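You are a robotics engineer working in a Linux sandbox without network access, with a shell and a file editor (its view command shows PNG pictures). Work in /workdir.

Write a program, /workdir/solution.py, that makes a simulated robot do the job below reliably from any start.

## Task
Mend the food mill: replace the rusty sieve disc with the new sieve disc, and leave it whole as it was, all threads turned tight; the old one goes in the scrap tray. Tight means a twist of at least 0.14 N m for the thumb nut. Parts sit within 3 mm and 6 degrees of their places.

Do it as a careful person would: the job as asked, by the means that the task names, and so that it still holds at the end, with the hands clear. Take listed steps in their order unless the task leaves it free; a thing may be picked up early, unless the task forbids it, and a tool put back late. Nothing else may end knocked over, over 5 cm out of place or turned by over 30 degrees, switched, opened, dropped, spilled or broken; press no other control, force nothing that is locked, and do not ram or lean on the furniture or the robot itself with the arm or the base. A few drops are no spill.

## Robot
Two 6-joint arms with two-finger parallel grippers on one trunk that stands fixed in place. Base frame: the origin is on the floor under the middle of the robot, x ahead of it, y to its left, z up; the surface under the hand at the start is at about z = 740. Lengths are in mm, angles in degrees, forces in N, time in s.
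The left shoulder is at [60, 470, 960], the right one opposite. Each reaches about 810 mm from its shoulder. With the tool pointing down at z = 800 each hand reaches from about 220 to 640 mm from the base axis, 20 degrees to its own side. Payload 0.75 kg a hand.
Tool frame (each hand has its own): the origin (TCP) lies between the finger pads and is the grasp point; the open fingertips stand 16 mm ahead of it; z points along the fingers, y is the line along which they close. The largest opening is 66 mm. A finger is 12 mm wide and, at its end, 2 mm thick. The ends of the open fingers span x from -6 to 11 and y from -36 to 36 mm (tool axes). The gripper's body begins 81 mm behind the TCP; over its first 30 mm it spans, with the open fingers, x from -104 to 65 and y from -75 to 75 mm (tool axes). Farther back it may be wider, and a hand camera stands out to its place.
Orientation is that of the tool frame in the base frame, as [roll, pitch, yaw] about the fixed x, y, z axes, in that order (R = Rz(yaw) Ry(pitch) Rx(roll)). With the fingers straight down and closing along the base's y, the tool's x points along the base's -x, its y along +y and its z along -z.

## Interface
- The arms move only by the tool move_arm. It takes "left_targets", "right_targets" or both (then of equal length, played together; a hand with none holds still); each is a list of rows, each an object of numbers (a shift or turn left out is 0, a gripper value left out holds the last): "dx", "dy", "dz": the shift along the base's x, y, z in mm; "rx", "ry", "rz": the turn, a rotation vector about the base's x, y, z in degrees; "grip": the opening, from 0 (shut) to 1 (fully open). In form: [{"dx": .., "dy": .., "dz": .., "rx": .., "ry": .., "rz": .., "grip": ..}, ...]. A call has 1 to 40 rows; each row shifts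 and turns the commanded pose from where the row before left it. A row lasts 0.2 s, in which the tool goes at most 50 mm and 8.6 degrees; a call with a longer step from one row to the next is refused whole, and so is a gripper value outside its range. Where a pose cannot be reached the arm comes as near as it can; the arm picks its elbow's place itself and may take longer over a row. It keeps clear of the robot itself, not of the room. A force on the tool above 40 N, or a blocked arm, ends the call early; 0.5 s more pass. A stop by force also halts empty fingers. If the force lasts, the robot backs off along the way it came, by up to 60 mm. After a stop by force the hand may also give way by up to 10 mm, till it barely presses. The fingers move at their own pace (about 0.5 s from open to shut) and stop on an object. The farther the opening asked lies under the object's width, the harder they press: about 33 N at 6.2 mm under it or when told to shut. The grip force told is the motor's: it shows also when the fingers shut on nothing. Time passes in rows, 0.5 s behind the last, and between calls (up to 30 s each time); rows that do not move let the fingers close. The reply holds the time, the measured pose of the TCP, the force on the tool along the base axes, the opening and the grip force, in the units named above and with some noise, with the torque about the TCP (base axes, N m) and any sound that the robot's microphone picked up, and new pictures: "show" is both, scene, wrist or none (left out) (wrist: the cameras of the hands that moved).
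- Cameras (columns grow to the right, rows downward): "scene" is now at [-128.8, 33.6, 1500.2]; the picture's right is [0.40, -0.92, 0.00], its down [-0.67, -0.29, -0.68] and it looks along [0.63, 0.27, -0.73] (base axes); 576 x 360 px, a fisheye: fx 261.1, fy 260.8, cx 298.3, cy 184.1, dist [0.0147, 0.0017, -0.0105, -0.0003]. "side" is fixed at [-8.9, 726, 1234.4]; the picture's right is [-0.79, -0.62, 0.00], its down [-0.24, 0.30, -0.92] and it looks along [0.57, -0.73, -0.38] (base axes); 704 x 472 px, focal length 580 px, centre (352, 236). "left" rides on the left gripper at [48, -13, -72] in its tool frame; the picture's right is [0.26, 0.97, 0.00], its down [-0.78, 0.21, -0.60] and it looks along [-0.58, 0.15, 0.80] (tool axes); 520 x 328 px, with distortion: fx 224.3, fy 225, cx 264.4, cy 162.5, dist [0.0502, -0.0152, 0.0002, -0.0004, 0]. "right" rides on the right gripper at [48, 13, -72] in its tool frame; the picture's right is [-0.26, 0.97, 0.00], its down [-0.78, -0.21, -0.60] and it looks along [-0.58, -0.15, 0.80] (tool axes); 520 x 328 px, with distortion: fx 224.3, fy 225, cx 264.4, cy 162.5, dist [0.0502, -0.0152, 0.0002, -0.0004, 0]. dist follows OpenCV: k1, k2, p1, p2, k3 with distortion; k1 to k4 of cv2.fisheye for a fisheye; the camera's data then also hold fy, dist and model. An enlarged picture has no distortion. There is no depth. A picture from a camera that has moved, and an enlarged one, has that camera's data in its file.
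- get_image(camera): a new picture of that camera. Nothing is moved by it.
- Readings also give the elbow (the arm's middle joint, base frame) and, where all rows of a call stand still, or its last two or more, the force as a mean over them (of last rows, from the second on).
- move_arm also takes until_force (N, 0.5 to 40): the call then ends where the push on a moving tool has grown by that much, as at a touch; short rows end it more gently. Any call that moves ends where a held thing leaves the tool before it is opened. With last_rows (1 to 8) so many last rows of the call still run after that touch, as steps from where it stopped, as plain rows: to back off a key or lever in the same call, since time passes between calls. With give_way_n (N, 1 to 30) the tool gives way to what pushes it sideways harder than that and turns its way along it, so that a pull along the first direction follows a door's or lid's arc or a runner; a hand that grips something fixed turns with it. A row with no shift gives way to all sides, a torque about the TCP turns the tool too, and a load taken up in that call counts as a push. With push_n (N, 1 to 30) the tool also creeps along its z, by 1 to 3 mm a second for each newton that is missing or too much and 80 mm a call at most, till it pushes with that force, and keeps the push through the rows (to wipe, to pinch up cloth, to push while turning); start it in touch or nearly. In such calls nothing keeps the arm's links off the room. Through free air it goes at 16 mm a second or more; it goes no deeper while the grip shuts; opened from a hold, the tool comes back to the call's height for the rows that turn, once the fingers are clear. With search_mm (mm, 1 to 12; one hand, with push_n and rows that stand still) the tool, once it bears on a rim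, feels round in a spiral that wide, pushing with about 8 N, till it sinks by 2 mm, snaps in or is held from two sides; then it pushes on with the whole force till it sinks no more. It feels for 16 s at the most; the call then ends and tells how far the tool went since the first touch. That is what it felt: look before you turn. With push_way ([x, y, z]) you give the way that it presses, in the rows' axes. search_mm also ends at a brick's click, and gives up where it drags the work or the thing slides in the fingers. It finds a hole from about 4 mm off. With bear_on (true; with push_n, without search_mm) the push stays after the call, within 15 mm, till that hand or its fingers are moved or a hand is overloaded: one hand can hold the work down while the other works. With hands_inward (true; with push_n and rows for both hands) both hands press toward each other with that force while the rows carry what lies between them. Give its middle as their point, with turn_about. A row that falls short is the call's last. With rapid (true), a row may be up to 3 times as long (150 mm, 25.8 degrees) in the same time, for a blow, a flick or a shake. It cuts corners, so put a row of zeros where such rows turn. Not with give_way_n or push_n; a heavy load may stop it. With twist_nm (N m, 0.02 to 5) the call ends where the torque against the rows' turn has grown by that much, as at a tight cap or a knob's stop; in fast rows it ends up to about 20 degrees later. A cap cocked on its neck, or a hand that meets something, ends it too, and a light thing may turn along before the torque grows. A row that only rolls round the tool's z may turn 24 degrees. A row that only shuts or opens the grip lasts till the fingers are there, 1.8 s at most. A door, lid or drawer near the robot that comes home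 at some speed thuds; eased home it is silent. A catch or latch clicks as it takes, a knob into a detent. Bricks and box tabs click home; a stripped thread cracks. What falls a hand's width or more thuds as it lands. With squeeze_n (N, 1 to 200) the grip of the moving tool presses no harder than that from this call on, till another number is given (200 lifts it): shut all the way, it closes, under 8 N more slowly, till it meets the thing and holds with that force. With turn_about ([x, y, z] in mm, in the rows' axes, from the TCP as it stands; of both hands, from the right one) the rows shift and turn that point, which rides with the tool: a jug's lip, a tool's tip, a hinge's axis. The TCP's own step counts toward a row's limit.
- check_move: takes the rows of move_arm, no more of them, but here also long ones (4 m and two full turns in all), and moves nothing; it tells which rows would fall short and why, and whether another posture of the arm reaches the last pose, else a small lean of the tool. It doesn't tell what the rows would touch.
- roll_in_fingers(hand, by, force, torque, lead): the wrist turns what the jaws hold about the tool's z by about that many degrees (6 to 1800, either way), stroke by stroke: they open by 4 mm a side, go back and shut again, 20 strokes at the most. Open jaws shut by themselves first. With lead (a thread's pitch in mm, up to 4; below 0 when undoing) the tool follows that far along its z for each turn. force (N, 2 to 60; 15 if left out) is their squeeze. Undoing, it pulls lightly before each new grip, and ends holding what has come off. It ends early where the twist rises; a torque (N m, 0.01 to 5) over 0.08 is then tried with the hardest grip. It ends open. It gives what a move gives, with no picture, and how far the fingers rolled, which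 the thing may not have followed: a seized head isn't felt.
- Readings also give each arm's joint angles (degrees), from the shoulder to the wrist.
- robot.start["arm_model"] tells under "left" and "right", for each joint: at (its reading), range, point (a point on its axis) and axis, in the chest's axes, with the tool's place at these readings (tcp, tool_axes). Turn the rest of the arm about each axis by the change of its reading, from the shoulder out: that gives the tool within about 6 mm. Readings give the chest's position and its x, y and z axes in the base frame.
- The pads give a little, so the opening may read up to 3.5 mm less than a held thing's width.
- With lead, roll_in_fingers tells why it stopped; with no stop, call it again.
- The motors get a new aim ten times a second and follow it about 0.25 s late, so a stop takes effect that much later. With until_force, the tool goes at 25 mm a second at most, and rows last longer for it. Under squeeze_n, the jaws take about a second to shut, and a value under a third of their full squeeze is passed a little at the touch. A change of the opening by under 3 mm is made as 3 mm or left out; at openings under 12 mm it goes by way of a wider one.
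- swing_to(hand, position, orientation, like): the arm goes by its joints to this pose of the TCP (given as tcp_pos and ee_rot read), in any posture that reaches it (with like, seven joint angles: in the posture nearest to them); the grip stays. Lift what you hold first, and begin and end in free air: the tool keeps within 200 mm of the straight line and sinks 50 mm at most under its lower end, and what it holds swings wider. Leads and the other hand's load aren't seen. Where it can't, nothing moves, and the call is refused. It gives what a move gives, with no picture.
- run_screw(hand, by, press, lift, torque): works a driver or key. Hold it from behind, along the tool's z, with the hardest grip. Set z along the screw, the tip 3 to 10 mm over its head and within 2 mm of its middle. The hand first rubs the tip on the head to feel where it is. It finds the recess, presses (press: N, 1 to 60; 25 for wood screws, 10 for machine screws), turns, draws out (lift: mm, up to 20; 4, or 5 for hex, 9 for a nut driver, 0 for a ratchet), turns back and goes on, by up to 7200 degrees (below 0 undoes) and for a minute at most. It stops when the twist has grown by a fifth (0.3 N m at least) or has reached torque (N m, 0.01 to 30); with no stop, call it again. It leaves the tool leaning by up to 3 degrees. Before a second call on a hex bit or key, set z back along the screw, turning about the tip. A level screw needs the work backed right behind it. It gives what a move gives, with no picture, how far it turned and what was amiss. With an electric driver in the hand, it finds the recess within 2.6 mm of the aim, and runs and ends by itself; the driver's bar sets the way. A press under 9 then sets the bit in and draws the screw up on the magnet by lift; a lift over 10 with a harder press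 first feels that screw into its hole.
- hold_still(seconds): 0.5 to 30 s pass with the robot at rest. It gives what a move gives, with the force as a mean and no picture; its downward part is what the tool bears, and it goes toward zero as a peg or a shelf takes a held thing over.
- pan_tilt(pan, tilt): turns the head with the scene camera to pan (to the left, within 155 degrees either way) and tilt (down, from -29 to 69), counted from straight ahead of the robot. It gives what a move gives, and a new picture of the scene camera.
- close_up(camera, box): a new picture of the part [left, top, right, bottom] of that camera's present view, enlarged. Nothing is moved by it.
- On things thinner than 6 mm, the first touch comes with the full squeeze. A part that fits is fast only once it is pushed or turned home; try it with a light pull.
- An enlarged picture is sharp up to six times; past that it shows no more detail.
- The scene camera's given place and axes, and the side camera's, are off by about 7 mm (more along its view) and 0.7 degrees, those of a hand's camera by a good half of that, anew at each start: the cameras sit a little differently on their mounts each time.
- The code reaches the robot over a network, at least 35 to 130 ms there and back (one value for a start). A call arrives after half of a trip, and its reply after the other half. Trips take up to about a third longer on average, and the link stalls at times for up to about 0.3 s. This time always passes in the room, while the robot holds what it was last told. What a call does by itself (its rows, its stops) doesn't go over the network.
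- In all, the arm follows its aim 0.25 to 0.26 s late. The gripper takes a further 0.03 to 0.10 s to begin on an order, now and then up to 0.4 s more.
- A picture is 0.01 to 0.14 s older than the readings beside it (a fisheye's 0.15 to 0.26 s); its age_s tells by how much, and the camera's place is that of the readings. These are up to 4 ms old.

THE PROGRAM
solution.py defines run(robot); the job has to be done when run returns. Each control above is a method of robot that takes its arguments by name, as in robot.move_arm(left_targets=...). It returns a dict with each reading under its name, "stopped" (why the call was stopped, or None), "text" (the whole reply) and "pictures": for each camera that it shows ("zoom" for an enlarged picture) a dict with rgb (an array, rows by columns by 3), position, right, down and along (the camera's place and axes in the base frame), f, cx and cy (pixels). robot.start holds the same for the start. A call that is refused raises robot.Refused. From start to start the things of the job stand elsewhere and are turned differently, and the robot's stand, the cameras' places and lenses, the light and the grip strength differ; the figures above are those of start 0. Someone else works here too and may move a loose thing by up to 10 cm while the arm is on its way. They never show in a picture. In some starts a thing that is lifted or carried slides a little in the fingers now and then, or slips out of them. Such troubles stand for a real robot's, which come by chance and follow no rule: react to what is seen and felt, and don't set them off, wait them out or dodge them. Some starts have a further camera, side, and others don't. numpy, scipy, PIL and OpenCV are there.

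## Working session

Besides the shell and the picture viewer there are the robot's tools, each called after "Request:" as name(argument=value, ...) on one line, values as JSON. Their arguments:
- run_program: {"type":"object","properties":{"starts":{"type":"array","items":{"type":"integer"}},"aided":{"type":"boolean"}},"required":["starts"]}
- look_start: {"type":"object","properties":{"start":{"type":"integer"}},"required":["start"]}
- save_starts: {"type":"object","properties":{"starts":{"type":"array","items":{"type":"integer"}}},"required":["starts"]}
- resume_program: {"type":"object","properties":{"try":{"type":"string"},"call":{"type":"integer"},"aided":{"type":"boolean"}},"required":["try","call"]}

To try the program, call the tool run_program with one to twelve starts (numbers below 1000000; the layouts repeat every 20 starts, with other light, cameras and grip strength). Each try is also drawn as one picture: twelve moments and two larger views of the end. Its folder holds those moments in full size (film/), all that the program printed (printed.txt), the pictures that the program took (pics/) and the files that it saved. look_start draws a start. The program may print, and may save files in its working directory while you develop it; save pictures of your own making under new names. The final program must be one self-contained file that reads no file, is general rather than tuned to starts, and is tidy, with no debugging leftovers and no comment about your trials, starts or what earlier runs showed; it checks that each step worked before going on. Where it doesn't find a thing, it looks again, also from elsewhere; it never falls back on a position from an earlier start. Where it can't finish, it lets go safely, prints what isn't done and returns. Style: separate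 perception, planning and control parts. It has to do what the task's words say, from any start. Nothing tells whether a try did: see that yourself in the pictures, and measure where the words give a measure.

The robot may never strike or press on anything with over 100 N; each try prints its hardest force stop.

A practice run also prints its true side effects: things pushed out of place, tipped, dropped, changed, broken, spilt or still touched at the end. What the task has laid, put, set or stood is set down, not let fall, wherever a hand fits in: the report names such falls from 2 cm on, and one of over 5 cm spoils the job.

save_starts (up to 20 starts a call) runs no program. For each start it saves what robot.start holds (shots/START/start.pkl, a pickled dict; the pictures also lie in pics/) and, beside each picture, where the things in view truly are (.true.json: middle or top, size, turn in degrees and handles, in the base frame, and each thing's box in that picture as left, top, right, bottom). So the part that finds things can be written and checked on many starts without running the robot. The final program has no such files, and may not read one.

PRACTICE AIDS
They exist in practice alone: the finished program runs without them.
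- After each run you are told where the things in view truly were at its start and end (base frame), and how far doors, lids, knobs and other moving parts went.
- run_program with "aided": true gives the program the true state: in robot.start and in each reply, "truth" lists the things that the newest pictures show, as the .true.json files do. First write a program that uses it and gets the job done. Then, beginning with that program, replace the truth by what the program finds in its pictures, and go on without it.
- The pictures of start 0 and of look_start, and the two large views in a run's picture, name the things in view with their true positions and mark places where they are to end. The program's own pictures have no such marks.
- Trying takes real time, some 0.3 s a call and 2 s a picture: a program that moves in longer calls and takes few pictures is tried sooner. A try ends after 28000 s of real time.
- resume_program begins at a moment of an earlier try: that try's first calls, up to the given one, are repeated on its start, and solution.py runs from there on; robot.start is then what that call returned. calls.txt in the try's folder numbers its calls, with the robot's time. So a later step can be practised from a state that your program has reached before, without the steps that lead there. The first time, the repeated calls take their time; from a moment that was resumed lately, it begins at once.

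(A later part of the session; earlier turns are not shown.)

```bash
cd /workdir; cat src/d_fit.py
```

```text
# =============================================================================
# Perception: fitting shapes to the edges in pictures
# =============================================================================

def freedom(shift, yaw=0.0, height=0.0, lean=0.0):
    """The steps (rows of shift and turn) by which a thing may lie off a guess."""
    steps = np.diag([shift, shift, height, lean, lean, yaw]).astype(float)
    return steps[steps.any(1)]


def play(part, at, shifts, turns, pivot):
    """Steps made of some shifts, and of turns about a point; a round part shows no turn about its axis."""
    turns = np.vstack([turns, 0.8 * np.linalg.norm(turns[0]) * at[:3, 2]]) if part.period else np.array(turns)
    return np.vstack([np.c_[shifts, np.zeros((3, 3))], np.c_[np.radians(np.cross(turns, at[:3, 3] - pivot)), turns]])


def slips(part, tool):
    """The steps by which a part may have slid between the pads."""
    x, y, z = tool[:3, :3].T
    return play(part, part.pose, [6 * x, y, 6 * z], [12 * y, 2 * np.cross(y, part.pose[:3, 2])], carry(tool, PAD))


def wobble(part, at, shift, angle):
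    """The steps by which a fallen part may lie off a guess."""
    return play(part, at, shift * np.eye(3), angle * at[:3, :2].T, carry(at, part.middle))


def edge_tensor(view):
    """For each pixel, the products of the colour gradients: xx, xy and yy."""
    if view.tensor is None:
        levels = cv2.GaussianBlur(np.log(view.rgb.astype(np.float32) + 20), (0, 0), 0.9)
        levels -= 0.4 * levels.mean(2, keepdims=True)
        x, y = (cv2.Sobel(levels, cv2.CV_32F, *order) / 8 for order in ((1, 0), (0, 1)))
        view.tensor = np.dstack([(x * x).sum(2), (x * y).sum(2), (y * y).sum(2)])
    return view.tensor


def in_sight(view, points, others):
    """Which of these points a view shows, past some shapes at their poses and past the hands."""
    seen = view.inside(view.project(points), 2)
    covers = [(other, place, -0.1) for other, place in others] + [(*body, 0.5) for body in view.hands]
    for other, place, margin in covers:
        back = inverse(place)
        seen[seen] = ~other.hides(carry(back, view.eye), carry(back, points[seen]), margin)
    return seen


def seen_edges(shape, at, view, others):
    """The shape's edge points that a view shows, as Shape.edges gives them, in base axes."""
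    points, across, along, lengths = shape.edges(carry(inverse(at), view.eye))
    points, across, along = carry(at, points), across @ at[:3, :3].T, along @ at[:3, :3].T
    seen = in_sight(view, points, others) & (lengths > 0.1)
    return points[seen], across[seen], along[seen], lengths[seen]


def edge_peaks(view, points, across, along, reach, count):
    """The strongest edges of a picture that run like the model's: their offsets in mm, and strengths."""
    pixels = view.project(points)
    stride, tangent = (10 * (view.project(points + 0.1 * way) - pixels) for way in (across, along))
    tangent = unit(tangent)
    step = 0.7 / np.median(np.linalg.norm(stride, axis=1))
    offsets = np.arange(-int(reach / step) - 3, int(reach / step) + 4) * step
    lines = pixels[:, None] + offsets[:, None] * stride[:, None]
    xx, xy, yy = sum(sample(edge_tensor(view), lines + k * tangent[:, None])
                     for k in (-1.5, 0, 1.5)).transpose(2, 0, 1) / 3
    tx, ty = tangent[:, :1], tangent[:, 1:]
    askew = np.maximum(xx * tx * tx + 2 * xy * tx * ty + yy * ty * ty, 0)
    level = np.sqrt(np.maximum(xx + yy - askew, 0))
    before, here, after = level[:, :-2], level[:, 1:-1], level[:, 2:]
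    clear = np.maximum(level - 1.3 * np.sqrt(askew), 0)[:, 1:-1] * ((here > before) & (here >= after))
    best = np.argsort(-clear, 1)[:, :count]
    places = offsets[1:-1] + step * 0.5 * (after - before) / np.maximum(2 * here - before - after, 1e-9)
    places, clear = (np.take_along_axis(values, best, 1) for values in (places, clear))
    places, clear = (np.pad(values, ((0, 0), (0, count - best.shape[1]))) for values in (places, clear))
    return np.where(clear > 0, places, 0), clear / (clear + 0.025)


class Match:
    """A shape's edges at one pose, with the pictures' edges near each."""

    def __init__(self, shape, at, views, steps, others, reach=None):
        slopes, blur, weights, offsets, strengths = ([] for _ in range(5))
        for view in views:
            points, across, along, lengths = seen_edges(shape, at, view, others)
            if len(points) < 5:
                continue
            slopes.append(np.c_[across, np.radians(np.cross(points - at[:3, 3], across))] @ steps.T)
            far = reach or np.percentile(np.linalg.norm(slopes[-1], axis=1), 90) + 1
            blur.append(np.hypot(0.35, 0.6 / view.scale(points)))
            weights.append(lengths / blur[-1] ** 2)
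            found = edge_peaks(view, points, across, along, far, 4 if reach else 12)
            offsets.append(found[0])
            strengths.append(found[1])
        self.empty = not slopes
        if slopes:
            self.slopes, self.blur, self.weights, self.offsets, self.strengths = (
                np.concatenate(values) for values in (slopes, blur, weights, offsets, strengths))
            self.weights *= 24 / (self.weights @ self.blur ** 2)

    def nearness(self, moves, blur):
        """How well each peak lies on its model edge after these moves, and the gaps."""
        gaps = self.offsets - moves[..., None]
        return self.strengths * np.exp(-0.5 * (gaps / blur[:, None]) ** 2), gaps

    def support(self, amounts):
        """The share of the edges that the pictures confirm."""
        return self.nearness(amounts @ self.slopes.T, self.blur)[0].max(-1) @ self.weights / self.weights.sum()

    def improve(self, amounts, blur, taken=0.0):
        """One step toward the peaks, for rows of amounts of the free steps beyond those taken."""
        nearness, gaps = self.nearness(amounts @ self.slopes.T, np.hypot(self.blur, blur))
        nearness *= self.strengths
        gaps = (nearness ** 2 * gaps).sum(-1) / ((nearness ** 2).sum(-1) + 1e-12)
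        weighed = (nearness.max(-1) * self.weights)[..., None] * self.slopes
        normal = weighed.transpose(0, 2, 1) @ self.slopes + 2 * np.eye(self.slopes.shape[1])
        pull = (weighed * gaps[..., None]).sum(1) - 2 * (amounts + taken)
        return amounts + np.linalg.solve(normal, pull[..., None])[..., 0]

    def guesses(self, count):
        """The most promising amounts of the free steps, from a search over all their range."""
        sizes = np.sqrt(self.weights @ self.slopes ** 2 / self.weights.sum())
        blur = 0.4
        while np.prod(2 * np.round(sizes / blur / 1.5) + 1) > 12000:
            blur *= 1.15
        ranges = [np.linspace(-1, 1, 2 * n + 1) * min(n, 1) for n in np.round(sizes / blur / 1.5).astype(int)]
        grid = np.stack(np.meshgrid(*ranges), -1).reshape(-1, len(sizes))
        half = int(np.abs(self.offsets).max() / blur * 2) + 4
        table = self.nearness(np.arange(-half, half + 1)[:, None] * blur / 2, np.hypot(self.blur, blur))[0].max(-1)
        table = (table - table.mean(0)).astype(np.float32)
        columns = np.arange(len(self.weights))
        scores = np.concatenate([
            table[np.clip(np.rint(part @ self.slopes.T * (2 / blur)).astype(int) + half, 0, 2 * half), columns]
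            @ self.weights for part in np.array_split(grid, len(grid) // 500 + 1)])
        found = grid[np.argsort(-scores)[:40]]
        for share in (1, 1, 0.5, 0.5, 0, 0, 0):
            found = self.improve(found, share * blur)
        chosen = []
        for amounts in found[np.argsort(-self.support(found))]:
            if all(np.linalg.norm((amounts - other) * sizes) > 1.0 for other in chosen):
                chosen.append(amounts)
        return chosen[:count]


def fit(shape, guess, views, steps, others=(), tries=2):
    """The pose near a guess at which a shape fits the pictures best, and its support."""
    match = Match(shape, guess, views, steps, others)
    best = guess, 0.0
    for taken in [] if match.empty else match.guesses(tries):
        at, support = displaced(guess, taken @ steps), 0.0
        for blur in (0.5, 0.0):
            near = Match(shape, at, views, steps, others, reach=2.5)
            if near.empty:
                break
            amounts = np.zeros((1, len(steps)))
            for _ in range(6):
                amounts = near.improve(amounts, blur, taken)
            taken = taken + amounts[0]
            at, support = displaced(at, amounts[0] @ steps), near.support(amounts)[0]
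        if support > best[1]:
            best = at, support
    return best


def scan(thing, view, rests, spots, spacing, count):
    """The poses, of all rests at all spots, at which a thing's outline best frames its colour."""
    blur = 0.4 * spacing * view.scale(spots.mean(0))
    tinted, filled = (cv2.GaussianBlur(colour_mask(view, colour).astype(np.float32), (0, 0), blur)
                      for colour in (thing.colour, "any"))
    mask = (tinted + filled) / 2
    tiles = np.unique(spots[:, :2] // 160, axis=0, return_inverse=True)[1].ravel()
    found = []
    for tile in (spots[tiles == index] for index in range(tiles.max() + 1)):
        middle = tile.mean(0)
        for rest in rests:
            core = carry(rest, (0, 0, 0.45 * thing.height)) + tile[None]
            likely = tile[sample(tinted, view.project(core))[0] > 0.15]
            if not len(likely):
                continue
            at = shifted(rest, middle)
            eye = carry(inverse(at), view.eye)
            points, across, _, lengths = thing.shape.edges(eye)
            outer = ~thing.shape.hides(eye, eye + 2 * (points + 0.7 * spacing * across - eye))
            sums = np.cumsum(lengths * outer)
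            picks = np.searchsorted(sums, (np.arange(48) + 0.5) / 48 * sums[-1])
            inside, outside = (
                sample(mask, view.project(carry(at, points[picks] + way * spacing * across[picks])
                                          + (likely - middle)[:, None])).mean(1) for way in (-0.7, 0.7))
            found.append(((inside - outside).max(), shifted(rest, likely[(inside - outside).argmax()])))
    found.sort(key=lambda entry: -entry[0])
    chosen = []
    for score, at in found:
        if score > max(0.15, 0.5 * found[0][0]) and len(chosen) < count and not any(
                alike(thing, at, other, 3 * spacing, 20) for other in chosen):
            chosen.append(at)
    return chosen


class Cloud:
    """The space in and over the bowl, and how much each cell of it shows a colour from all sides."""

    SPACING, LOW, HIGH, EMPTY = 3.0, np.array([-120, -120, 30]), np.array([120, 120, 171]), -0.6

    def __init__(self, colour, views, bowl, others):
        self.bowl, self.cells = bowl, lattice(self.LOW, self.HIGH, self.SPACING)
        self.size = ((self.HIGH - self.LOW) / self.SPACING).astype(int) + 1
        points, heights = carry(bowl, self.cells), self.cells[:, 2]
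        tints = np.array([sample(tint(view, colour), view.project(points).reshape(self.size[0], -1, 2)).ravel()
                          for view in views])
        free = np.linalg.norm(self.cells[:, :2], axis=1) < np.where(heights > RIM, 115, inner_radius(heights))
        likely = free & ((tints > 0).sum(0) >= 2)
        seen = np.array([in_sight(view, points[likely], others) for view in views])
        votes = np.minimum(tints, 1.5 * tints)[:, likely] * seen
        self.evidence = np.full(len(points), self.EMPTY)
        self.evidence[likely] = np.maximum(votes.sum(0) / (seen.sum(0) + 1), self.EMPTY)

    def poses(self, part, count):
        """Poses at which a part fills the coloured space, best first; found by a random search."""
        chance, random = np.maximum(self.evidence, 0) ** 2, np.random.default_rng(0)
        if np.count_nonzero(chance) < 20:
            return []
        core, shell = (random.choice(points, 100) - part.middle for points in (part.core, part.shape.layer(-5, -2.5)))

        def score(turns, places):
            points = np.vstack([core, shell]) @ turns.transpose(0, 2, 1) + places[:, None]
            cells = np.clip(np.rint((points - self.LOW) / self.SPACING).astype(int), 0, self.size - 1)
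            values = self.evidence.reshape(self.size)[tuple(cells.transpose(2, 0, 1))]
            return values[:, :100].mean(1) - 0.4 * values[:, 100:].mean(1)

        turns = Rotation.from_quat(random.normal(size=(20000, 4))).as_matrix()
        places = (random.choice(self.cells, len(turns), p=chance / chance.sum())
                  - np.einsum("nij,nj->ni", turns, random.choice(core, len(turns))))
        keep = np.argsort(-score(turns, places))[:600]
        turns, places, scores = turns[keep], places[keep], score(turns[keep], places[keep])
        for size in np.geomspace(1, 0.2, 50):
            new_turns = Rotation.from_rotvec(random.normal(0, 0.25 * size, places.shape)).as_matrix() @ turns
            new_places = places + random.normal(0, 4 * size, places.shape)
            new_scores = score(new_turns, new_places)
            better = new_scores > scores
            turns[better], places[better], scores[better] = new_turns[better], new_places[better], new_scores[better]
        chosen = []
        for i in np.argsort(-scores):
            at = self.bowl @ pose(places[i], turns[i]) @ pose(-part.middle)
            if len(chosen) < count and not any(alike(part, at, other, 8, 20) for other in chosen):
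                chosen.append(at)
        return chosen


def every_way_up(part, guesses):
    """Poses of a round part at the first few places of some guesses, with its axis in all directions."""
    spots = []
    for spot in (carry(at, part.middle) for at in guesses):
        if all(np.linalg.norm(spot - other) > 12 for other in spots):
            spots.append(spot)
    return [pose(spot, turn((0, 0, azimuth)) @ turn((0, lean, 0))) @ pose(-part.middle)
            for spot in spots[:3] for lean in range(0, 181, 30)
            for azimuth in np.linspace(0, 360, int(1 + 11 * np.sin(np.radians(lean))), endpoint=False)]


def fit_in_bowl(part, views, bowl, others):
    """The pose in or on the bowl at which a fallen part fits some views best, and its support."""
    guesses, space = Cloud(part.colour, views, bowl, others).poses(part, 30), Space(others)
    found = [(at, 0.0) for at in (every_way_up(part, guesses) if part.radius < 20 else guesses[:15])]
    for shift, angle in ((8, 16), (4, 10), (2, 5)):
        found = [max(fit(part.shape, at, views, wobble(part, at, shift, angle), others, 1 + (shift < 8)),
                     (at, support), key=lambda entry: entry[1]) for at, support in found]
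        borne = [entry for entry in found if -8 < space.room([(part.shape, entry[0])], 8, 0) < shift / 2 + 1.5]
        found = sorted(borne, key=lambda entry: -entry[1])[:5]
    return found[0] if found else (None, 0.0)


def alike(thing, first, second, shift, angle):
    """Whether two poses of a thing differ by less than this, its symmetry aside."""
    between = inverse(first) @ second
    twist = abs(wrap(yaw_of(between), thing.period)) if thing.period else 0.0
    return np.linalg.norm(between[:3, 3]) < shift and max(lean_of(between), twist) < angle


def nearest_alike(thing, at, former):
    """Of the poses that look like this one, that which is turned least from a former one."""
    twist = yaw_of(inverse(at) @ former)
    return at @ upright(0, 0, 0, twist - wrap(twist, thing.period) if thing.period else twist)


def grid(low, high, spacing, height=BENCH):
    xs, ys = (np.arange(a, b + 1e-6, spacing) for a, b in zip(low[:2], high[:2]))
    return np.stack(np.meshgrid(xs, ys, [height]), -1).reshape(-1, 3)


def rests_of(thing):
    """The ways in which a thing can lie on the bench, as poses at the origin; upright first."""
    if not thing.seat:
        return [np.eye(4)]
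    corners = thing.shape.corners
    hulls = [ConvexHull(solid.corners) for solid in thing.shape.solids]
    centre = np.average([hull.points.mean(0) for hull in hulls], axis=0, weights=[hull.volume for hull in hulls])
    hull, rests = ConvexHull(corners), [np.eye(4)]
    for plane in hull.equations:
        face = corners[np.abs(corners @ plane[:3] + plane[3]) < 0.8]
        rotation = Rotation.align_vectors([-UP], [plane[:3]])[0].as_matrix()
        rim = cv2.convexHull((face @ rotation.T)[:, :2].astype(np.float32))
        stable = cv2.pointPolygonTest(rim, tuple((rotation @ centre)[:2]), True) > -1
        if stable and not any(same_rest(thing, rotation[2], rest[2, :3]) for rest in rests):
            rests.append(pose(-plane[3] * UP, rotation))
    return rests


def same_rest(thing, first, second):
    """Whether two ways up, in a thing's frame, are about the same but for its symmetry."""
    twist = azimuth_of(first) - azimuth_of(second)
    return first @ turn((0, 0, twist - (wrap(twist, thing.period) if thing.period else 0))) @ second > np.cos(0.3)


class Scene:
    """What is known of the things on the bench."""

    def __init__(self):
        self.bowl = Thing("food mill", bowl_shape(), "any", 360)
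        self.tray = Thing("scrap tray", tray_shape(), "steel", 90)
        self.leaflet = Thing("leaflet", leaflet_shape(), "steel", 360)
        self.old = Thing("rusty disc", disc_shape(), "rust", 0, seat=33, grip=20.5, width=20.2)
        self.new = Thing("new disc", disc_shape(), "steel", 0, seat=33, grip=20.5, width=20.2)
        self.paddle = Thing("paddle", paddle_shape(), "steel", 120, seat=37, grip=78, width=18.2,
                            holds=[(0, 0, 55)], bore=22.7)
        self.bridge = Thing("bridge", bridge_shape(), "any", 180, seat=92, grip=16.5, width=31.9,
                            holds=[(0, 0, 9)], passes=(125, 103))
        self.crank = Thing("crank", crank_shape(), "red", 360, seat=125, grip=15.5, width=23.6,
                           holds=[(0, 0, 9), KNOB])
        self.nut = Thing("thumb nut", nut_shape(), "black", 0, seat=146, grip=12, width=29.9,
                         holds=[(0, 0, 8)], rest=6, passes=(TIP,))
        self.parts = [self.old, self.new, self.paddle, self.bridge, self.crank, self.nut]
        self.things = [self.bowl, self.tray, self.leaflet, *self.parts]

    def placed(self, *left_out):
        return [thing.placed for thing in self.things if thing.pose is not None and thing not in left_out]

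    def seat(self, part):
        return self.bowl.pose @ upright(0, 0, part.seat, part.yaw_in_mill)

    def carried_by(self, thing):
        return [part for part in self.parts if (part.in_mill or part.astray) and thing is self.bowl]

    def covered(self, thing, points, eye):
        """Which of these points the mill or the leaflet hides from an eye that looks for a thing."""
        hidden = np.zeros(len(points), bool)
        for other in (self.bowl, self.leaflet):
            if other is not thing and other.pose is not None:
                back = inverse(other.pose)
                hidden |= other.shape.hides(carry(back, eye), carry(back, points), 3)
        return hidden

    def evident(self, thing, at, views):
        """How far, up to 1, some view shows a part at a pose uncovered and in its colour."""
        if not thing.seat:
            return 1.0
        points = carry(at, thing.core[::len(thing.core) // 300 + 1])
        shares = [(sample(colour_mask(view, thing.colour).astype(np.uint8), view.project(points)[None], False)[0]
                   * in_sight(view, points, self.placed(thing))).mean() for view in views]
        return min(max(shares) / 0.4, 1.0)

    def put(self, thing, at):
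        """Takes a thing to be at a pose; the mill takes its parts along."""
        if thing.pose is not None:
            at = nearest_alike(thing, at, thing.pose)
        for part in self.carried_by(thing):
            part.pose = at @ inverse(thing.pose) @ part.pose
        thing.pose = at

    def refit(self, thing, views, steps, least=0.33):
        """Fits a thing anew, round its known pose; False if the pictures don't confirm it."""
        at, support = fit(thing.shape, thing.pose, views, steps, self.placed(thing))
        if support >= least:
            self.put(thing, at)
        return support >= least

    def anchor(self, view):
        """Shifts a view so that it sees the mill just where that is known to be."""
        steps = np.c_[3 * view.pose[:3, :2].T, np.zeros((2, 3))]
        at, support = fit(*self.bowl.placed, [view], steps, self.placed(self.bowl), tries=1)
        if support > 0.4:
            view.pose = shifted(view.pose, (self.bowl.pose - at)[:3, 3])

    def off_seat(self, part):
        """A part's shift across the spindle, its height over its seat, its lean and its twist."""
        between = inverse(self.seat(part)) @ part.pose
        twist = wrap(yaw_of(between), part.period) if part.period else 0.0
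        return np.linalg.norm(between[:2, 3]), between[2, 3], lean_of(between), twist

    def seated(self, part):
        """Whether a part lies as it should when it has been put on the spindle."""
        shift, height, lean, twist = self.off_seat(part)
        return (part.in_mill and shift < 4 and height < part.rest + 2.5 and lean < 7
                and (abs(twist) < 4 or part is self.crank))
```

```bash
cd /workdir; cat src/e_plan.py src/f_arm.py src/g_team.py
```

```text
# =============================================================================
# Planning: grasps, places, viewpoints and routes
# =============================================================================

TILT = 26.0                         # the hand leans by this, so that the spindle passes its palm
SPARE = 14.0                        # how much wider than a hub the fingers open
HOVER = 45.0                        # the hand waits this far over a grasp
UPRIGHT = 15.0                      # a part that leans more than this has fallen over
MIDWAY = np.array([300, 0, BENCH])  # both arms reach the bench round here
WORKTOP = (238, -600), (680, 600)   # corners of the part of the bench where things may be put


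def ease(chain, *tools):
    """How comfortably an arm reaches all these poses; negative where it doesn't."""
    least = np.inf
    for tool in tools:
        q = chain.posture(tool)
        room = chain.room(q)
        if room < 3:
            return -1.0
        least = min(least, min(room, 25) * (1 - abs(q[3]) / 250 - abs(q[5]) / 600))
    return least


def grasp_at(hold, azimuth, tilt, roll=0):
    """The tool's pose in a part's frame, when the pads lie on either side of a point."""
    return pose(hold, hand_axes(azimuth, tilt, roll)) @ pose(-PAD)


def standing(part):
    """A part's pose without the little lean that it may have."""
    if part.astray or lean_of(part.pose) > UPRIGHT:
        return part.pose
    return upright(*carry(part.pose, (0, 0, part.grip)) - part.grip * UP, yaw_of(part.pose))


def alike_poses(part, at):
    """The poses in which a part looks the same as in this one."""
    return [at @ upright(0, 0, 0, yaw) for yaw in range(0, 360, part.period or 10)]


def lift_for(part):
    """How far over its seat a part is clear of the spindle."""
    return TIP - part.seat + 12


def way_out(scene, part):
    """How far a part has to be lifted from where it lies."""
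    if part.in_mill:
        return lift_for(part) - scene.off_seat(part)[1]
    return max(HOVER, BENCH + RIM + 25 - part.outline[:, 2].min()) if part.astray else HOVER


def worth(chain, space, part, at, grasp, lift):
    """How good it is to take or leave a part at a pose with a grasp; negative if it won't do."""
    tool = at @ grasp
    if tool[2, 2] > -0.3:
        return -1.0
    comfort = ease(chain, tool, raised(tool, lift))
    if comfort < 0:
        return -1.0
    room, own = 10.0, Space([(part.shape, at)])
    for height in (0, 10, 22, 45, max(lift, 60)):
        hand = hand_at(raised(tool, height), part.width + SPARE)
        room = min(room, space.room(hand, 10, BENCH - 3), 10 if own.room(hand, 4, 0) > 0.5 else 0)
        if room < 2:
            return -1.0
    return comfort + room + own.room(hand_at(tool, part.width + SPARE), 4, 0)


def best_seat(chain, space, scene, part, grasp):
    """The worth of seating a part with a grasp, and the pose for it; rather just as it was than only alike."""
    options = [(worth(chain, space, part, at, grasp, lift_for(part)) * (0.1 if index and part.period else 1), at)
               for index, at in enumerate(alike_poses(part, scene.seat(part)))]
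    return max(options, key=lambda option: option[0])


def grasps_for(chain, space, part, at, lift):
    """The grasps that take an upright part at a pose, with their worth, best first."""
    grasps = [grasp_at(part.holds[0], azimuth, TILT) for azimuth in range(0, 360, 10)]
    options = [(worth(chain, space, part, at, grasp, lift), grasp) for grasp in grasps]
    return sorted((option for option in options if option[0] > 0), key=lambda option: -option[0])


def grasp_for_seat(chain, space, scene, part, at):
    """The best grasp that takes a part at a pose and also seats it, or None."""
    options = grasps_for(chain, space, part, at, HOVER)
    if part.period:
        options = [(min(value, best_seat(chain, space, scene, part, grasp)[0]), grasp) for value, grasp in options]
    value, grasp = max(options, key=lambda option: option[0], default=(-1, None))
    return grasp if value > 0 else None


def places_for(chain, scene, space, part, grasp, near, rest=np.eye(4)):
    """Poses on the bench at which a held part can be left, those near a point first."""
    spots = grid(*WORKTOP, 20)
    reach = np.linalg.norm((spots - chain.shoulder)[:, :2], axis=1)
    cost = np.linalg.norm((spots - near)[:, :2], axis=1) + 0.8 * np.abs(reach - 420)
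    for thing in scene.things:
        if thing.pose is not None and thing is not part:
            low = carry(thing.pose, thing.shape.skin[::4])
            gaps = np.linalg.norm(spots[:, None, :2] - low[:, :2], axis=2).min(1)
            gaps[np.linalg.norm((spots - thing.pose[:3, 3])[:, :2], axis=1) < 80] = 0
            cost += np.where(gaps < 40, np.inf, 3 * np.maximum(min(part.radius, 55) + 55 - gaps, 0))
    options = [(cost[i] + 0.7 * abs(swerve), i, swerve) for i in np.flatnonzero((reach < 680) & np.isfinite(cost))
               for swerve in (0, 30, -30, 60, -60, 90, -90)]
    facing = azimuth_of((rest @ grasp)[:3, 2])
    for _, i, swerve in sorted(options)[:600]:
        at = upright(*spots[i], azimuth_of(spots[i] - chain.shoulder) + swerve - facing) @ rest
        outline = carry(at, part.shape.corners)[:, :2]
        if ((outline >= WORKTOP[0]) & (outline <= WORKTOP[1])).all() and (
                space.room([(part.shape, at)], 30, 0) > 18 and worth(chain, space, part, at, grasp, HOVER) > 12):
            yield at


def righting(chain, scene, space, part):
    """A grasp on a fallen part, and a place that it leaves it at: out of the bowl, or more nearly upright."""
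    def handy(tool):
        return tool[2, 2] < -0.35 and abs(tool[2, 1]) < 0.55

    lift = way_out(scene, part)
    if min(space.room([(part.shape, raised(part.pose, height))], 3, 0) for height in np.arange(15, lift, 10)) < -2:
        return None
    grasps = [grasp_at(hold, azimuth, tilt, roll) for hold in part.holds for azimuth in range(0, 360, 10)
              for tilt in range(0, 180, 13) for roll in (0, 180)]
    options = [(worth(chain, space, part, part.pose, grasp, lift), grasp)
               for grasp in grasps if handy(part.pose @ grasp)]
    options = sorted(((value - 20 * abs((part.pose @ grasp)[2, 1]), grasp) for value, grasp in options if value > 0),
                     key=lambda option: -option[0])
    for rest in sorted(rests_of(part), key=lean_of):
        if not part.astray and lean_of(rest) > lean_of(part.pose) - UPRIGHT:
            break
        ways = [(grasp, alike_rest) for _, grasp in options for alike_rest in alike_poses(part, rest)
                if handy(alike_rest @ grasp) and Space([]).room(hand_at(alike_rest @ grasp, OPEN), 1, 0) > 0]
        for grasp, alike_rest in ways[::len(ways) // 20 + 1]:
            at = next(places_for(chain, scene, space, part, grasp, part.pose[:3, 3], alike_rest), None)
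            if at is not None:
                return grasp, at


def viewpoints(chain, space, point, distance, elevations):
    """Postures from which an arm's camera sees a point: (comfort, the camera's place, joints)."""
    mount = chain.mount()
    sight = mount[:3, :3] @ unit(np.array([0, -0.25, 1]))
    radial, found = azimuth_of(point - chain.shoulder), []
    for elevation in elevations:
        for azimuth in radial + np.arange(-105, 106, 15):
            for roll in (0, 35, -35):
                axes = hand_axes(azimuth, 67 - elevation, roll)
                tool = pose(point - axes @ (distance * sight + mount[:3, 3]), axes)
                comfort = ease(chain, tool)
                if comfort > 4 and space.room(hand_at(tool, OPEN), 25) > 20:
                    found.append((comfort - abs(roll) / 10, carry(tool, mount[:3, 3]), chain.posture(tool)))
    return found


def sweep(start, goal):
    """Joint readings along the even way between two postures."""
    count = int((np.abs(goal - start) / (3.5, 3.5, 4, 7, 7, 7.5)).max()) + 1
    return [start + (goal - start) * i / count for i in range(1, count + 1)]


def straight(chain, q, shift):
    """Joint readings from a posture along a straight shift, as far as the arm can."""
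    tool, path = chain.true_pose(q), [q]
    count = int(np.ceil(np.linalg.norm(shift) / 20))
    for i in range(1, count + 1):
        q = chain.true_joints(shifted(tool, shift * i / count), q)
        if chain.room(q) < 1:
            break
        path.append(q)
    return path


def route(chain, room, start, goal):
    """Joint readings that lead to a posture and keep some room (a function of the joints); or None."""
    def clear(path):
        return all(room(q) >= needed for q in path)

    def way_up(q, height):
        for aside in [np.zeros(3)] + [far * heading(azimuth) for far in (40, 80) for azimuth in range(0, 360, 45)]:
            path = straight(chain, q, aside)
            path += straight(chain, path[-1], max(height - chain.true_pose(q)[2, 3], 0) * UP)[1:]
            if clear(path):
                return path

    needed = min(15, room(start) - 1, room(goal) - 1)
    for folded in (False, True):
        for height in (0, 830, 880, 930, 980, 1040, 1100):
            up, down = way_up(start, height), way_up(goal, height)
            if up and down:
                stops = [up[-1], *[np.r_[q[0], 5, 70, 0, 85, q[5]] for q in (start, goal) if folded], down[-1]]
                across = [q for a, b in zip(stops, stops[1:]) for q in sweep(a, b)]
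                if clear(across):
                    return up[1:] + across + down[::-1][1:]


def stroke_range(chain, nut):
    """How an arm can best turn the nut: the hand's tilt, and its azimuths as a run of tens."""
    for tilt in (0, 8, 16, 24):
        runs, last = [[]], None
        for azimuth in range(-360, 361, 10):
            tool = stroke_pose(nut, azimuth, tilt)
            q = chain.posture(raised(tool, 12))
            fine = chain.room(q) > 3 and chain.room(chain.posture(tool)) > 3
            if not fine or (last is not None and np.abs(q - last).max() > 25):
                runs.append([])
            if fine:
                runs[-1].append(azimuth)
            last = q if fine else None
        run = max(runs, key=len)
        if len(run) >= 9:
            spare = max(len(run) - 31, 0) // 2
            return tilt, run[spare:len(run) - spare]
    return None, []


def stroke_pose(nut, azimuth, tilt):
    """The tool's pose for turning the nut."""
    return pose(nut[:3, 3] + (9.5 + tilt / 10) * UP, hand_axes(azimuth, tilt)) @ pose((0, 0, -PAD[2]))


def posture_over(chain, tool, height):
    """A posture at some height over a pose; near the end of the arm's reach, the fingers lean outward."""
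    outward = azimuth_of(tool[:3, 3] - chain.shoulder)
    for lean in (0, 4, 8, 12):
        q = chain.posture(displaced(tool, np.r_[height * UP, lean * heading(outward - 90)]))
        if chain.room(q) > 3:
            return q


def resting_posture(chain):
    """Where an arm waits, out of the way and out of the head's sight."""
    return chain.posture(pose((300, 430 * np.sign(chain.shoulder[1]), 1050), hand_axes(0, 0)))


def calibration_postures(chain, space):
    """Postures that show the bench from many sides, with each joint at many angles."""
    side = np.sign(chain.shoulder[1])
    for x, y, z, azimuth, tilt, roll in [
            (330, 380, 1000, 40, 0, 0), (400, 430, 930, -20, 20, -70), (300, 330, 920, 100, 22, 110),
            (430, 300, 1040, 40, 25, 130), (380, 200, 1000, 80, 25, 100), (300, 160, 1060, -60, 15, -10),
            (400, 80, 1010, 60, 15, 0), (330, 30, 1000, 40, 25, -130), (420, 150, 1060, -10, 25, -160),
            (400, 280, 950, -60, 28, -130), (440, 380, 960, 40, 25, 140), (290, 250, 1080, 210, 20, -170)]:
        tools = [pose((x, side * y, z + more), hand_axes(-side * azimuth, tilt, -side * roll)) for more in (0, 40)]
        for tool in tools:
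            if chain.room(chain.posture(tool)) > 3 and space.room(hand_at(tool, OPEN), 40) > 35:
                yield chain.posture(tool)
                break


# =============================================================================
# Control: the arms
# =============================================================================

class Arm:
    """Drives one arm to true poses, making up for the sag and friction of its joints."""

    SAG = np.array([0, 1.45, 0.5, 2.5, 2.5, 0])                 # for a lever of 500 mm
    FRICTION = np.array([0.14, 0.2, 0.37, 0.1, 0.22, 0.18])     # how far a joint trails its aim
    LOADED_FRICTION = np.array([0, 1.0, 0, 0, 0, 0])            # more for a lever of 500 mm
    LEARNING = np.array([0.2, 0.4, 0.2, 0.2, 0.2, 0.2])
    GIVE = np.array([0.35, 0.3, 0.3, 1.0, 1.0, 0])              # for a torque of 1 N m
    NOISE = np.array([0.02, 0.03, 0.04, 0.08, 0.08, 0.1])       # errors not worth a move

    def __init__(self, robot, side):
        self.robot, self.side = robot, side
        self.chain = Chain(robot.start, side)
        self.load = self.grasp = None       # the part that it holds, and the tool's pose on it
        self.take(robot.start)
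        self.aim = self.q.copy()            # the joints of the commanded pose
        self.aim_known = False
        self.bias = np.zeros(6)             # added to the aim while the hand presses
        self.trim = np.zeros(6)             # the sag that the model leaves unexplained
        self.focus = np.zeros(3)            # the point, in the tool frame, that has to be exact

    def take(self, reply):
        """Takes the readings from a reply."""
        side = self.side
        self.reply = reply
        self.opening = reply[side + "_width"]
        self.force = np.array(reply[side + "_force"])
        self.torque = np.array(reply[side + "_wrist_torque"])
        read = pose(reply[side + "_tcp_pos"],
                    Rotation.from_euler("xyz", reply[side + "_ee_rot"], degrees=True).as_matrix())
        self.q = self.chain.fused(np.array(reply[side + "_joint angles"])[Chain.JOINTS], read)
        if self.load:
            self.load.pose = self.tool @ inverse(self.grasp)
        return reply

    @property
    def tool(self):
        return self.chain.true_pose(self.q)

    @property
    def camera(self):
        return self.tool @ self.chain.mount()

    def bodies(self, tool):
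        """The shapes and poses of the hand and its load, were the tool at this pose."""
        return hand_at(tool, self.opening) + ([(self.load.shape, tool @ inverse(self.grasp))] if self.load else [])

    def spine(self, q):
        """Points from the elbow to the fingers."""
        tool, points, _ = self.chain.forward(q)
        wrist = carry(tool, (0, 0, -200))
        return np.vstack([np.linspace(points[2], wrist, 8), np.linspace(wrist, tool[:3, 3], 6)])

    def swing(self, q):
        """Lets the robot go to a posture, which makes its commanded pose known."""
        read = self.chain.read_pose(q)
        angles = Rotation.from_matrix(read[:3, :3]).as_euler("xyz", degrees=True)
        self.take(self.robot.swing_to(hand=self.side, position=read[:3, 3].tolist(),
                                      orientation=angles.tolist(), like=np.insert(q, 2, 0).tolist()))
        self.aim, self.aim_known = q.copy(), True

    def send(self, rows, **options):
        """Plays rows; False if the robot stopped them and set its aim where it stood."""
        for first in range(0, len(rows), 40):
            self.take(self.robot.move_arm(**{self.side + "_targets": rows[first:first + 40]}, **options))
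            if self.reply["stopped"]:
                self.bias = np.zeros(6)
                self.aim, self.aim_known = self.aim_for(self.q), False
            if self.load and (self.opening < self.load.width - 5 or "left the tool" in str(self.reply["stopped"])):
                part, self.load = self.load, None
                raise Dropped(part)
            if self.reply["stopped"]:
                return False
        return True

    def rows_to(self, aim):
        """Rows that bring the commanded pose to these joints."""
        step = difference(self.chain.read_pose(self.aim), self.chain.read_pose(aim))
        rolls = np.abs(aim - self.aim)[:5].max() < 0.01
        count = int(max(np.linalg.norm(step[:3]) / 48, np.linalg.norm(step[3:]) / (23.5 if rolls else 8.4))) + 1
        self.aim = aim
        return [dict(zip(("dx", "dy", "dz", "rx", "ry", "rz"), map(float, step / count)))] * count

    def aim_for(self, q, way=0.0):
        """The aim that brings the joints to q from the given ways, or rests them there."""
        tool, points, axes = self.chain.forward(q)
        lever = -np.cross(axes, carry(tool, (0, 0, -120)) - points)[:, 2] / 500
        lead = way * (self.FRICTION + self.LOADED_FRICTION * np.abs(lever))
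        return q - self.SAG * lever - self.trim + self.bias + lead

    def follow(self, path, free=True, **options):
        """Moves through a list of joint readings; False if the robot stopped on the way."""
        if free and not self.aim_known:
            self.swing(self.aim_for(self.q))
        rows, last = [], self.q
        for q in path:
            way = np.clip((q - last) * len(path) / self.NOISE, -1, 1).astype(int)
            if not rows and len(path) > 1:
                rows += self.rows_to(self.aim_for(last, way))
            rows += self.rows_to(self.aim_for(q, way))
            last = q
        rows += [{}] * 3 + self.rows_to(self.aim_for(last))
        if not self.send(rows, **options):
            return False
        if free:
            self.trim += self.LEARNING * np.abs(way) * np.clip(self.q - last, -0.8, 0.8)
        return True

    def line(self, target, step):
        """Joint readings along the straight way to a true pose."""
        start, path, q = self.tool, [], self.q
        way = difference(start, target)
        count = int(max(np.linalg.norm(way[:3]) / step, np.linalg.norm(way[3:]) / min(7, step / 2))) + 1
        for i in range(1, count + 1):
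            q = self.chain.true_joints(displaced(start, way * i / count), q)
            if q is None:
                raise Trouble(f"the {self.side} arm can't reach its goal")
            path.append(q)
        return path

    def error(self, target):
        """Shift of the focus and turn of the tool that are left to a true pose."""
        focus = pose(self.focus)
        return difference(self.tool @ focus, target @ focus)

    def correction(self, target, allowed):
        """Joint readings for a pose nearby. The shoulder, which sticks most, moves only if it has to."""
        tool, jacobian = self.chain.jacobian(self.q)
        jacobian[:3] += np.radians(np.cross(jacobian[3:].T, tool[:3, :3] @ self.focus)).T
        jacobian, error = jacobian / allowed[:, None], self.error(target) / allowed
        for used in ([1, 0, 1, 1, 1, 1], [1] * 6):
            terms = jacobian * used
            step = np.linalg.solve(terms.T @ terms + 0.1 * np.eye(6), terms.T @ error)
            if np.linalg.norm(error - terms @ step) < 0.7:
                break
        return self.q + step * 3 / max(np.abs(step).max(), 3)

    def settle(self, target, across=0.6, height=1.5, angle=0.7, tries=6):
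        """Corrects the pose until it is on the target; gives the error in parts of what is allowed."""
        allowed = np.array([across, across, height, angle, angle, angle])
        for attempt in range(tries + 1):
            left = max(np.linalg.norm(part) for part in np.split(self.error(target) / allowed, [2, 3]))
            if left < 1 or attempt == tries:
                break
            self.follow([self.correction(target, allowed)])
        return left

    def slide(self, target, step=25.0, **within):
        """Goes straight to a true pose."""
        self.follow(self.line(target, step))
        return self.settle(target, **within)

    def lower(self, target, past=8.0, step=7.0):
        """Goes down to a pose, and past it, until something bears; gives the height that is left."""
        above = -self.error(target)[2]
        while True:
            height = max(above - step, -past)
            self.follow(self.line(raised(target, height), step + 5), free=False)
            before, above = above, -self.error(target)[2]
            if before - above < 1.0 or (height == -past and above < 3 - past):
                break
        self.relax()
        return above

    def relax(self):
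        self.bias = np.zeros(6)
        self.send(self.rows_to(self.aim_for(self.q)))

    def press(self, force):
        """Bears straight down on what it holds, until the bias is taken away."""
        newton = -self.GIVE * np.degrees(self.chain.jacobian(self.q)[1][2]) / 1000
        asked = force
        for _ in range(4):
            self.bias = asked * newton
            if not self.send(self.rows_to(self.aim_for(self.q)) + [{}] * 2) or self.force[2] > force - 2:
                break
            asked += min(force - self.force[2], 0.4 * force)

    def grip(self, opening, squeeze=200):
        self.send([{"grip": float(np.clip(opening / OPEN, 0, 1))}], squeeze_n=squeeze)
        return self.opening

    def look(self, points=None, margin=0.0):
        """A picture from the hand's camera, enlarged round the points if there are any."""
        if points is None:
            reply = self.robot.get_image(camera=self.side)
            view = View(reply["pictures"][self.side])
        else:
            lens = View(self.robot.start["pictures"][self.side])
            lens.pose = self.camera
            reply = self.robot.close_up(camera=self.side, box=box_round(lens, points, margin))
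            view = View(reply["pictures"]["zoom"])
        view.side, view.q = self.side, self.q
        view.pose = self.chain.true_camera(self.q, view.read_pose)
        view.hands = hand_at(view.pose @ inverse(self.chain.mount()), self.opening)[:2]
        return view


def box_round(lens, points, margin):
    """The part of a camera's view that holds the points, with a margin in mm."""
    points = np.asarray(points, float).reshape(-1, 3)
    pixels = lens.project(points) + 0.5
    seen = pixels[:, 0] > -5e3
    size = np.array([lens.width, lens.height], float)
    if not seen.any():
        return [0.0, 0.0, *size.tolist()]
    rim = margin * lens.scale(points[seen]).max()
    low = np.clip(pixels[seen].min(0) - rim, 0, size)
    high = np.clip(pixels[seen].max(0) + rim, 0, size)
    half = np.maximum((high - low) / 2, size / 12)
    middle = np.clip((low + high) / 2, half, size - half)
    return np.r_[middle - half, middle + half].round(1).tolist()


class Team:
    """Both arms, and their ways round the things and round each other."""

    def __init__(self, robot, scene):
        self.scene = scene
        self.arms = [Arm(robot, "right"), Arm(robot, "left")]

    def other(self, arm):
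        return self.arms[arm is self.arms[0]]

    def holder(self, part):
        return next((arm for arm in self.arms if arm.load is part), None)

    def nearest_first(self, point):
        """Both arms, an empty one before a laden one."""
        return sorted(self.arms, key=lambda arm: (bool(arm.load), np.linalg.norm(arm.chain.shoulder - point)))

    def things(self, *left_out):
        """The room that the things on the bench leave."""
        return Space(self.scene.placed(*left_out, *(arm.load for arm in self.arms)))

    def gap(self, arm, q):
        """The room between an arm in a posture and the other one."""
        other = self.other(arm)
        return np.linalg.norm(arm.spine(q)[:, None] - other.spine(other.q), axis=2).min() - 155

    def way(self, arm, q):
        """A route to a posture, past the things and the other arm; or None."""
        other = self.other(arm)
        space = Space(self.scene.placed(arm.load, other.load) + other.bodies(other.tool))

        def room(joints):
            return min(space.room(arm.bodies(arm.chain.true_pose(joints)), 16), self.gap(arm, joints))
        return route(arm.chain, room, arm.q, q) if self.gap(arm, q) > 15 else None

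    def travel(self, arm, q):
        """Brings an arm to a posture; the other one makes way if it has to."""
        if q is None:
            raise Trouble(f"the {arm.side} arm can't reach its goal")
        path = self.way(arm, q)
        if not path:
            self.retire(self.other(arm))
            path = self.way(arm, q)
        self.go(arm, path)

    def go(self, arm, path):
        if not path:
            raise Trouble(f"there is no clear way for the {arm.side} arm")
        if not arm.follow(path):
            raise Trouble(f"the {arm.side} arm was stopped on its way")

    def retire(self, arm):
        if np.abs(arm.q - resting_posture(arm.chain)).max() > 3:
            self.go(arm, self.way(arm, resting_posture(arm.chain)))

    def rest(self):
        for arm in sorted(self.arms, key=lambda arm: -arm.tool[2, 3]):
            self.retire(arm)
```

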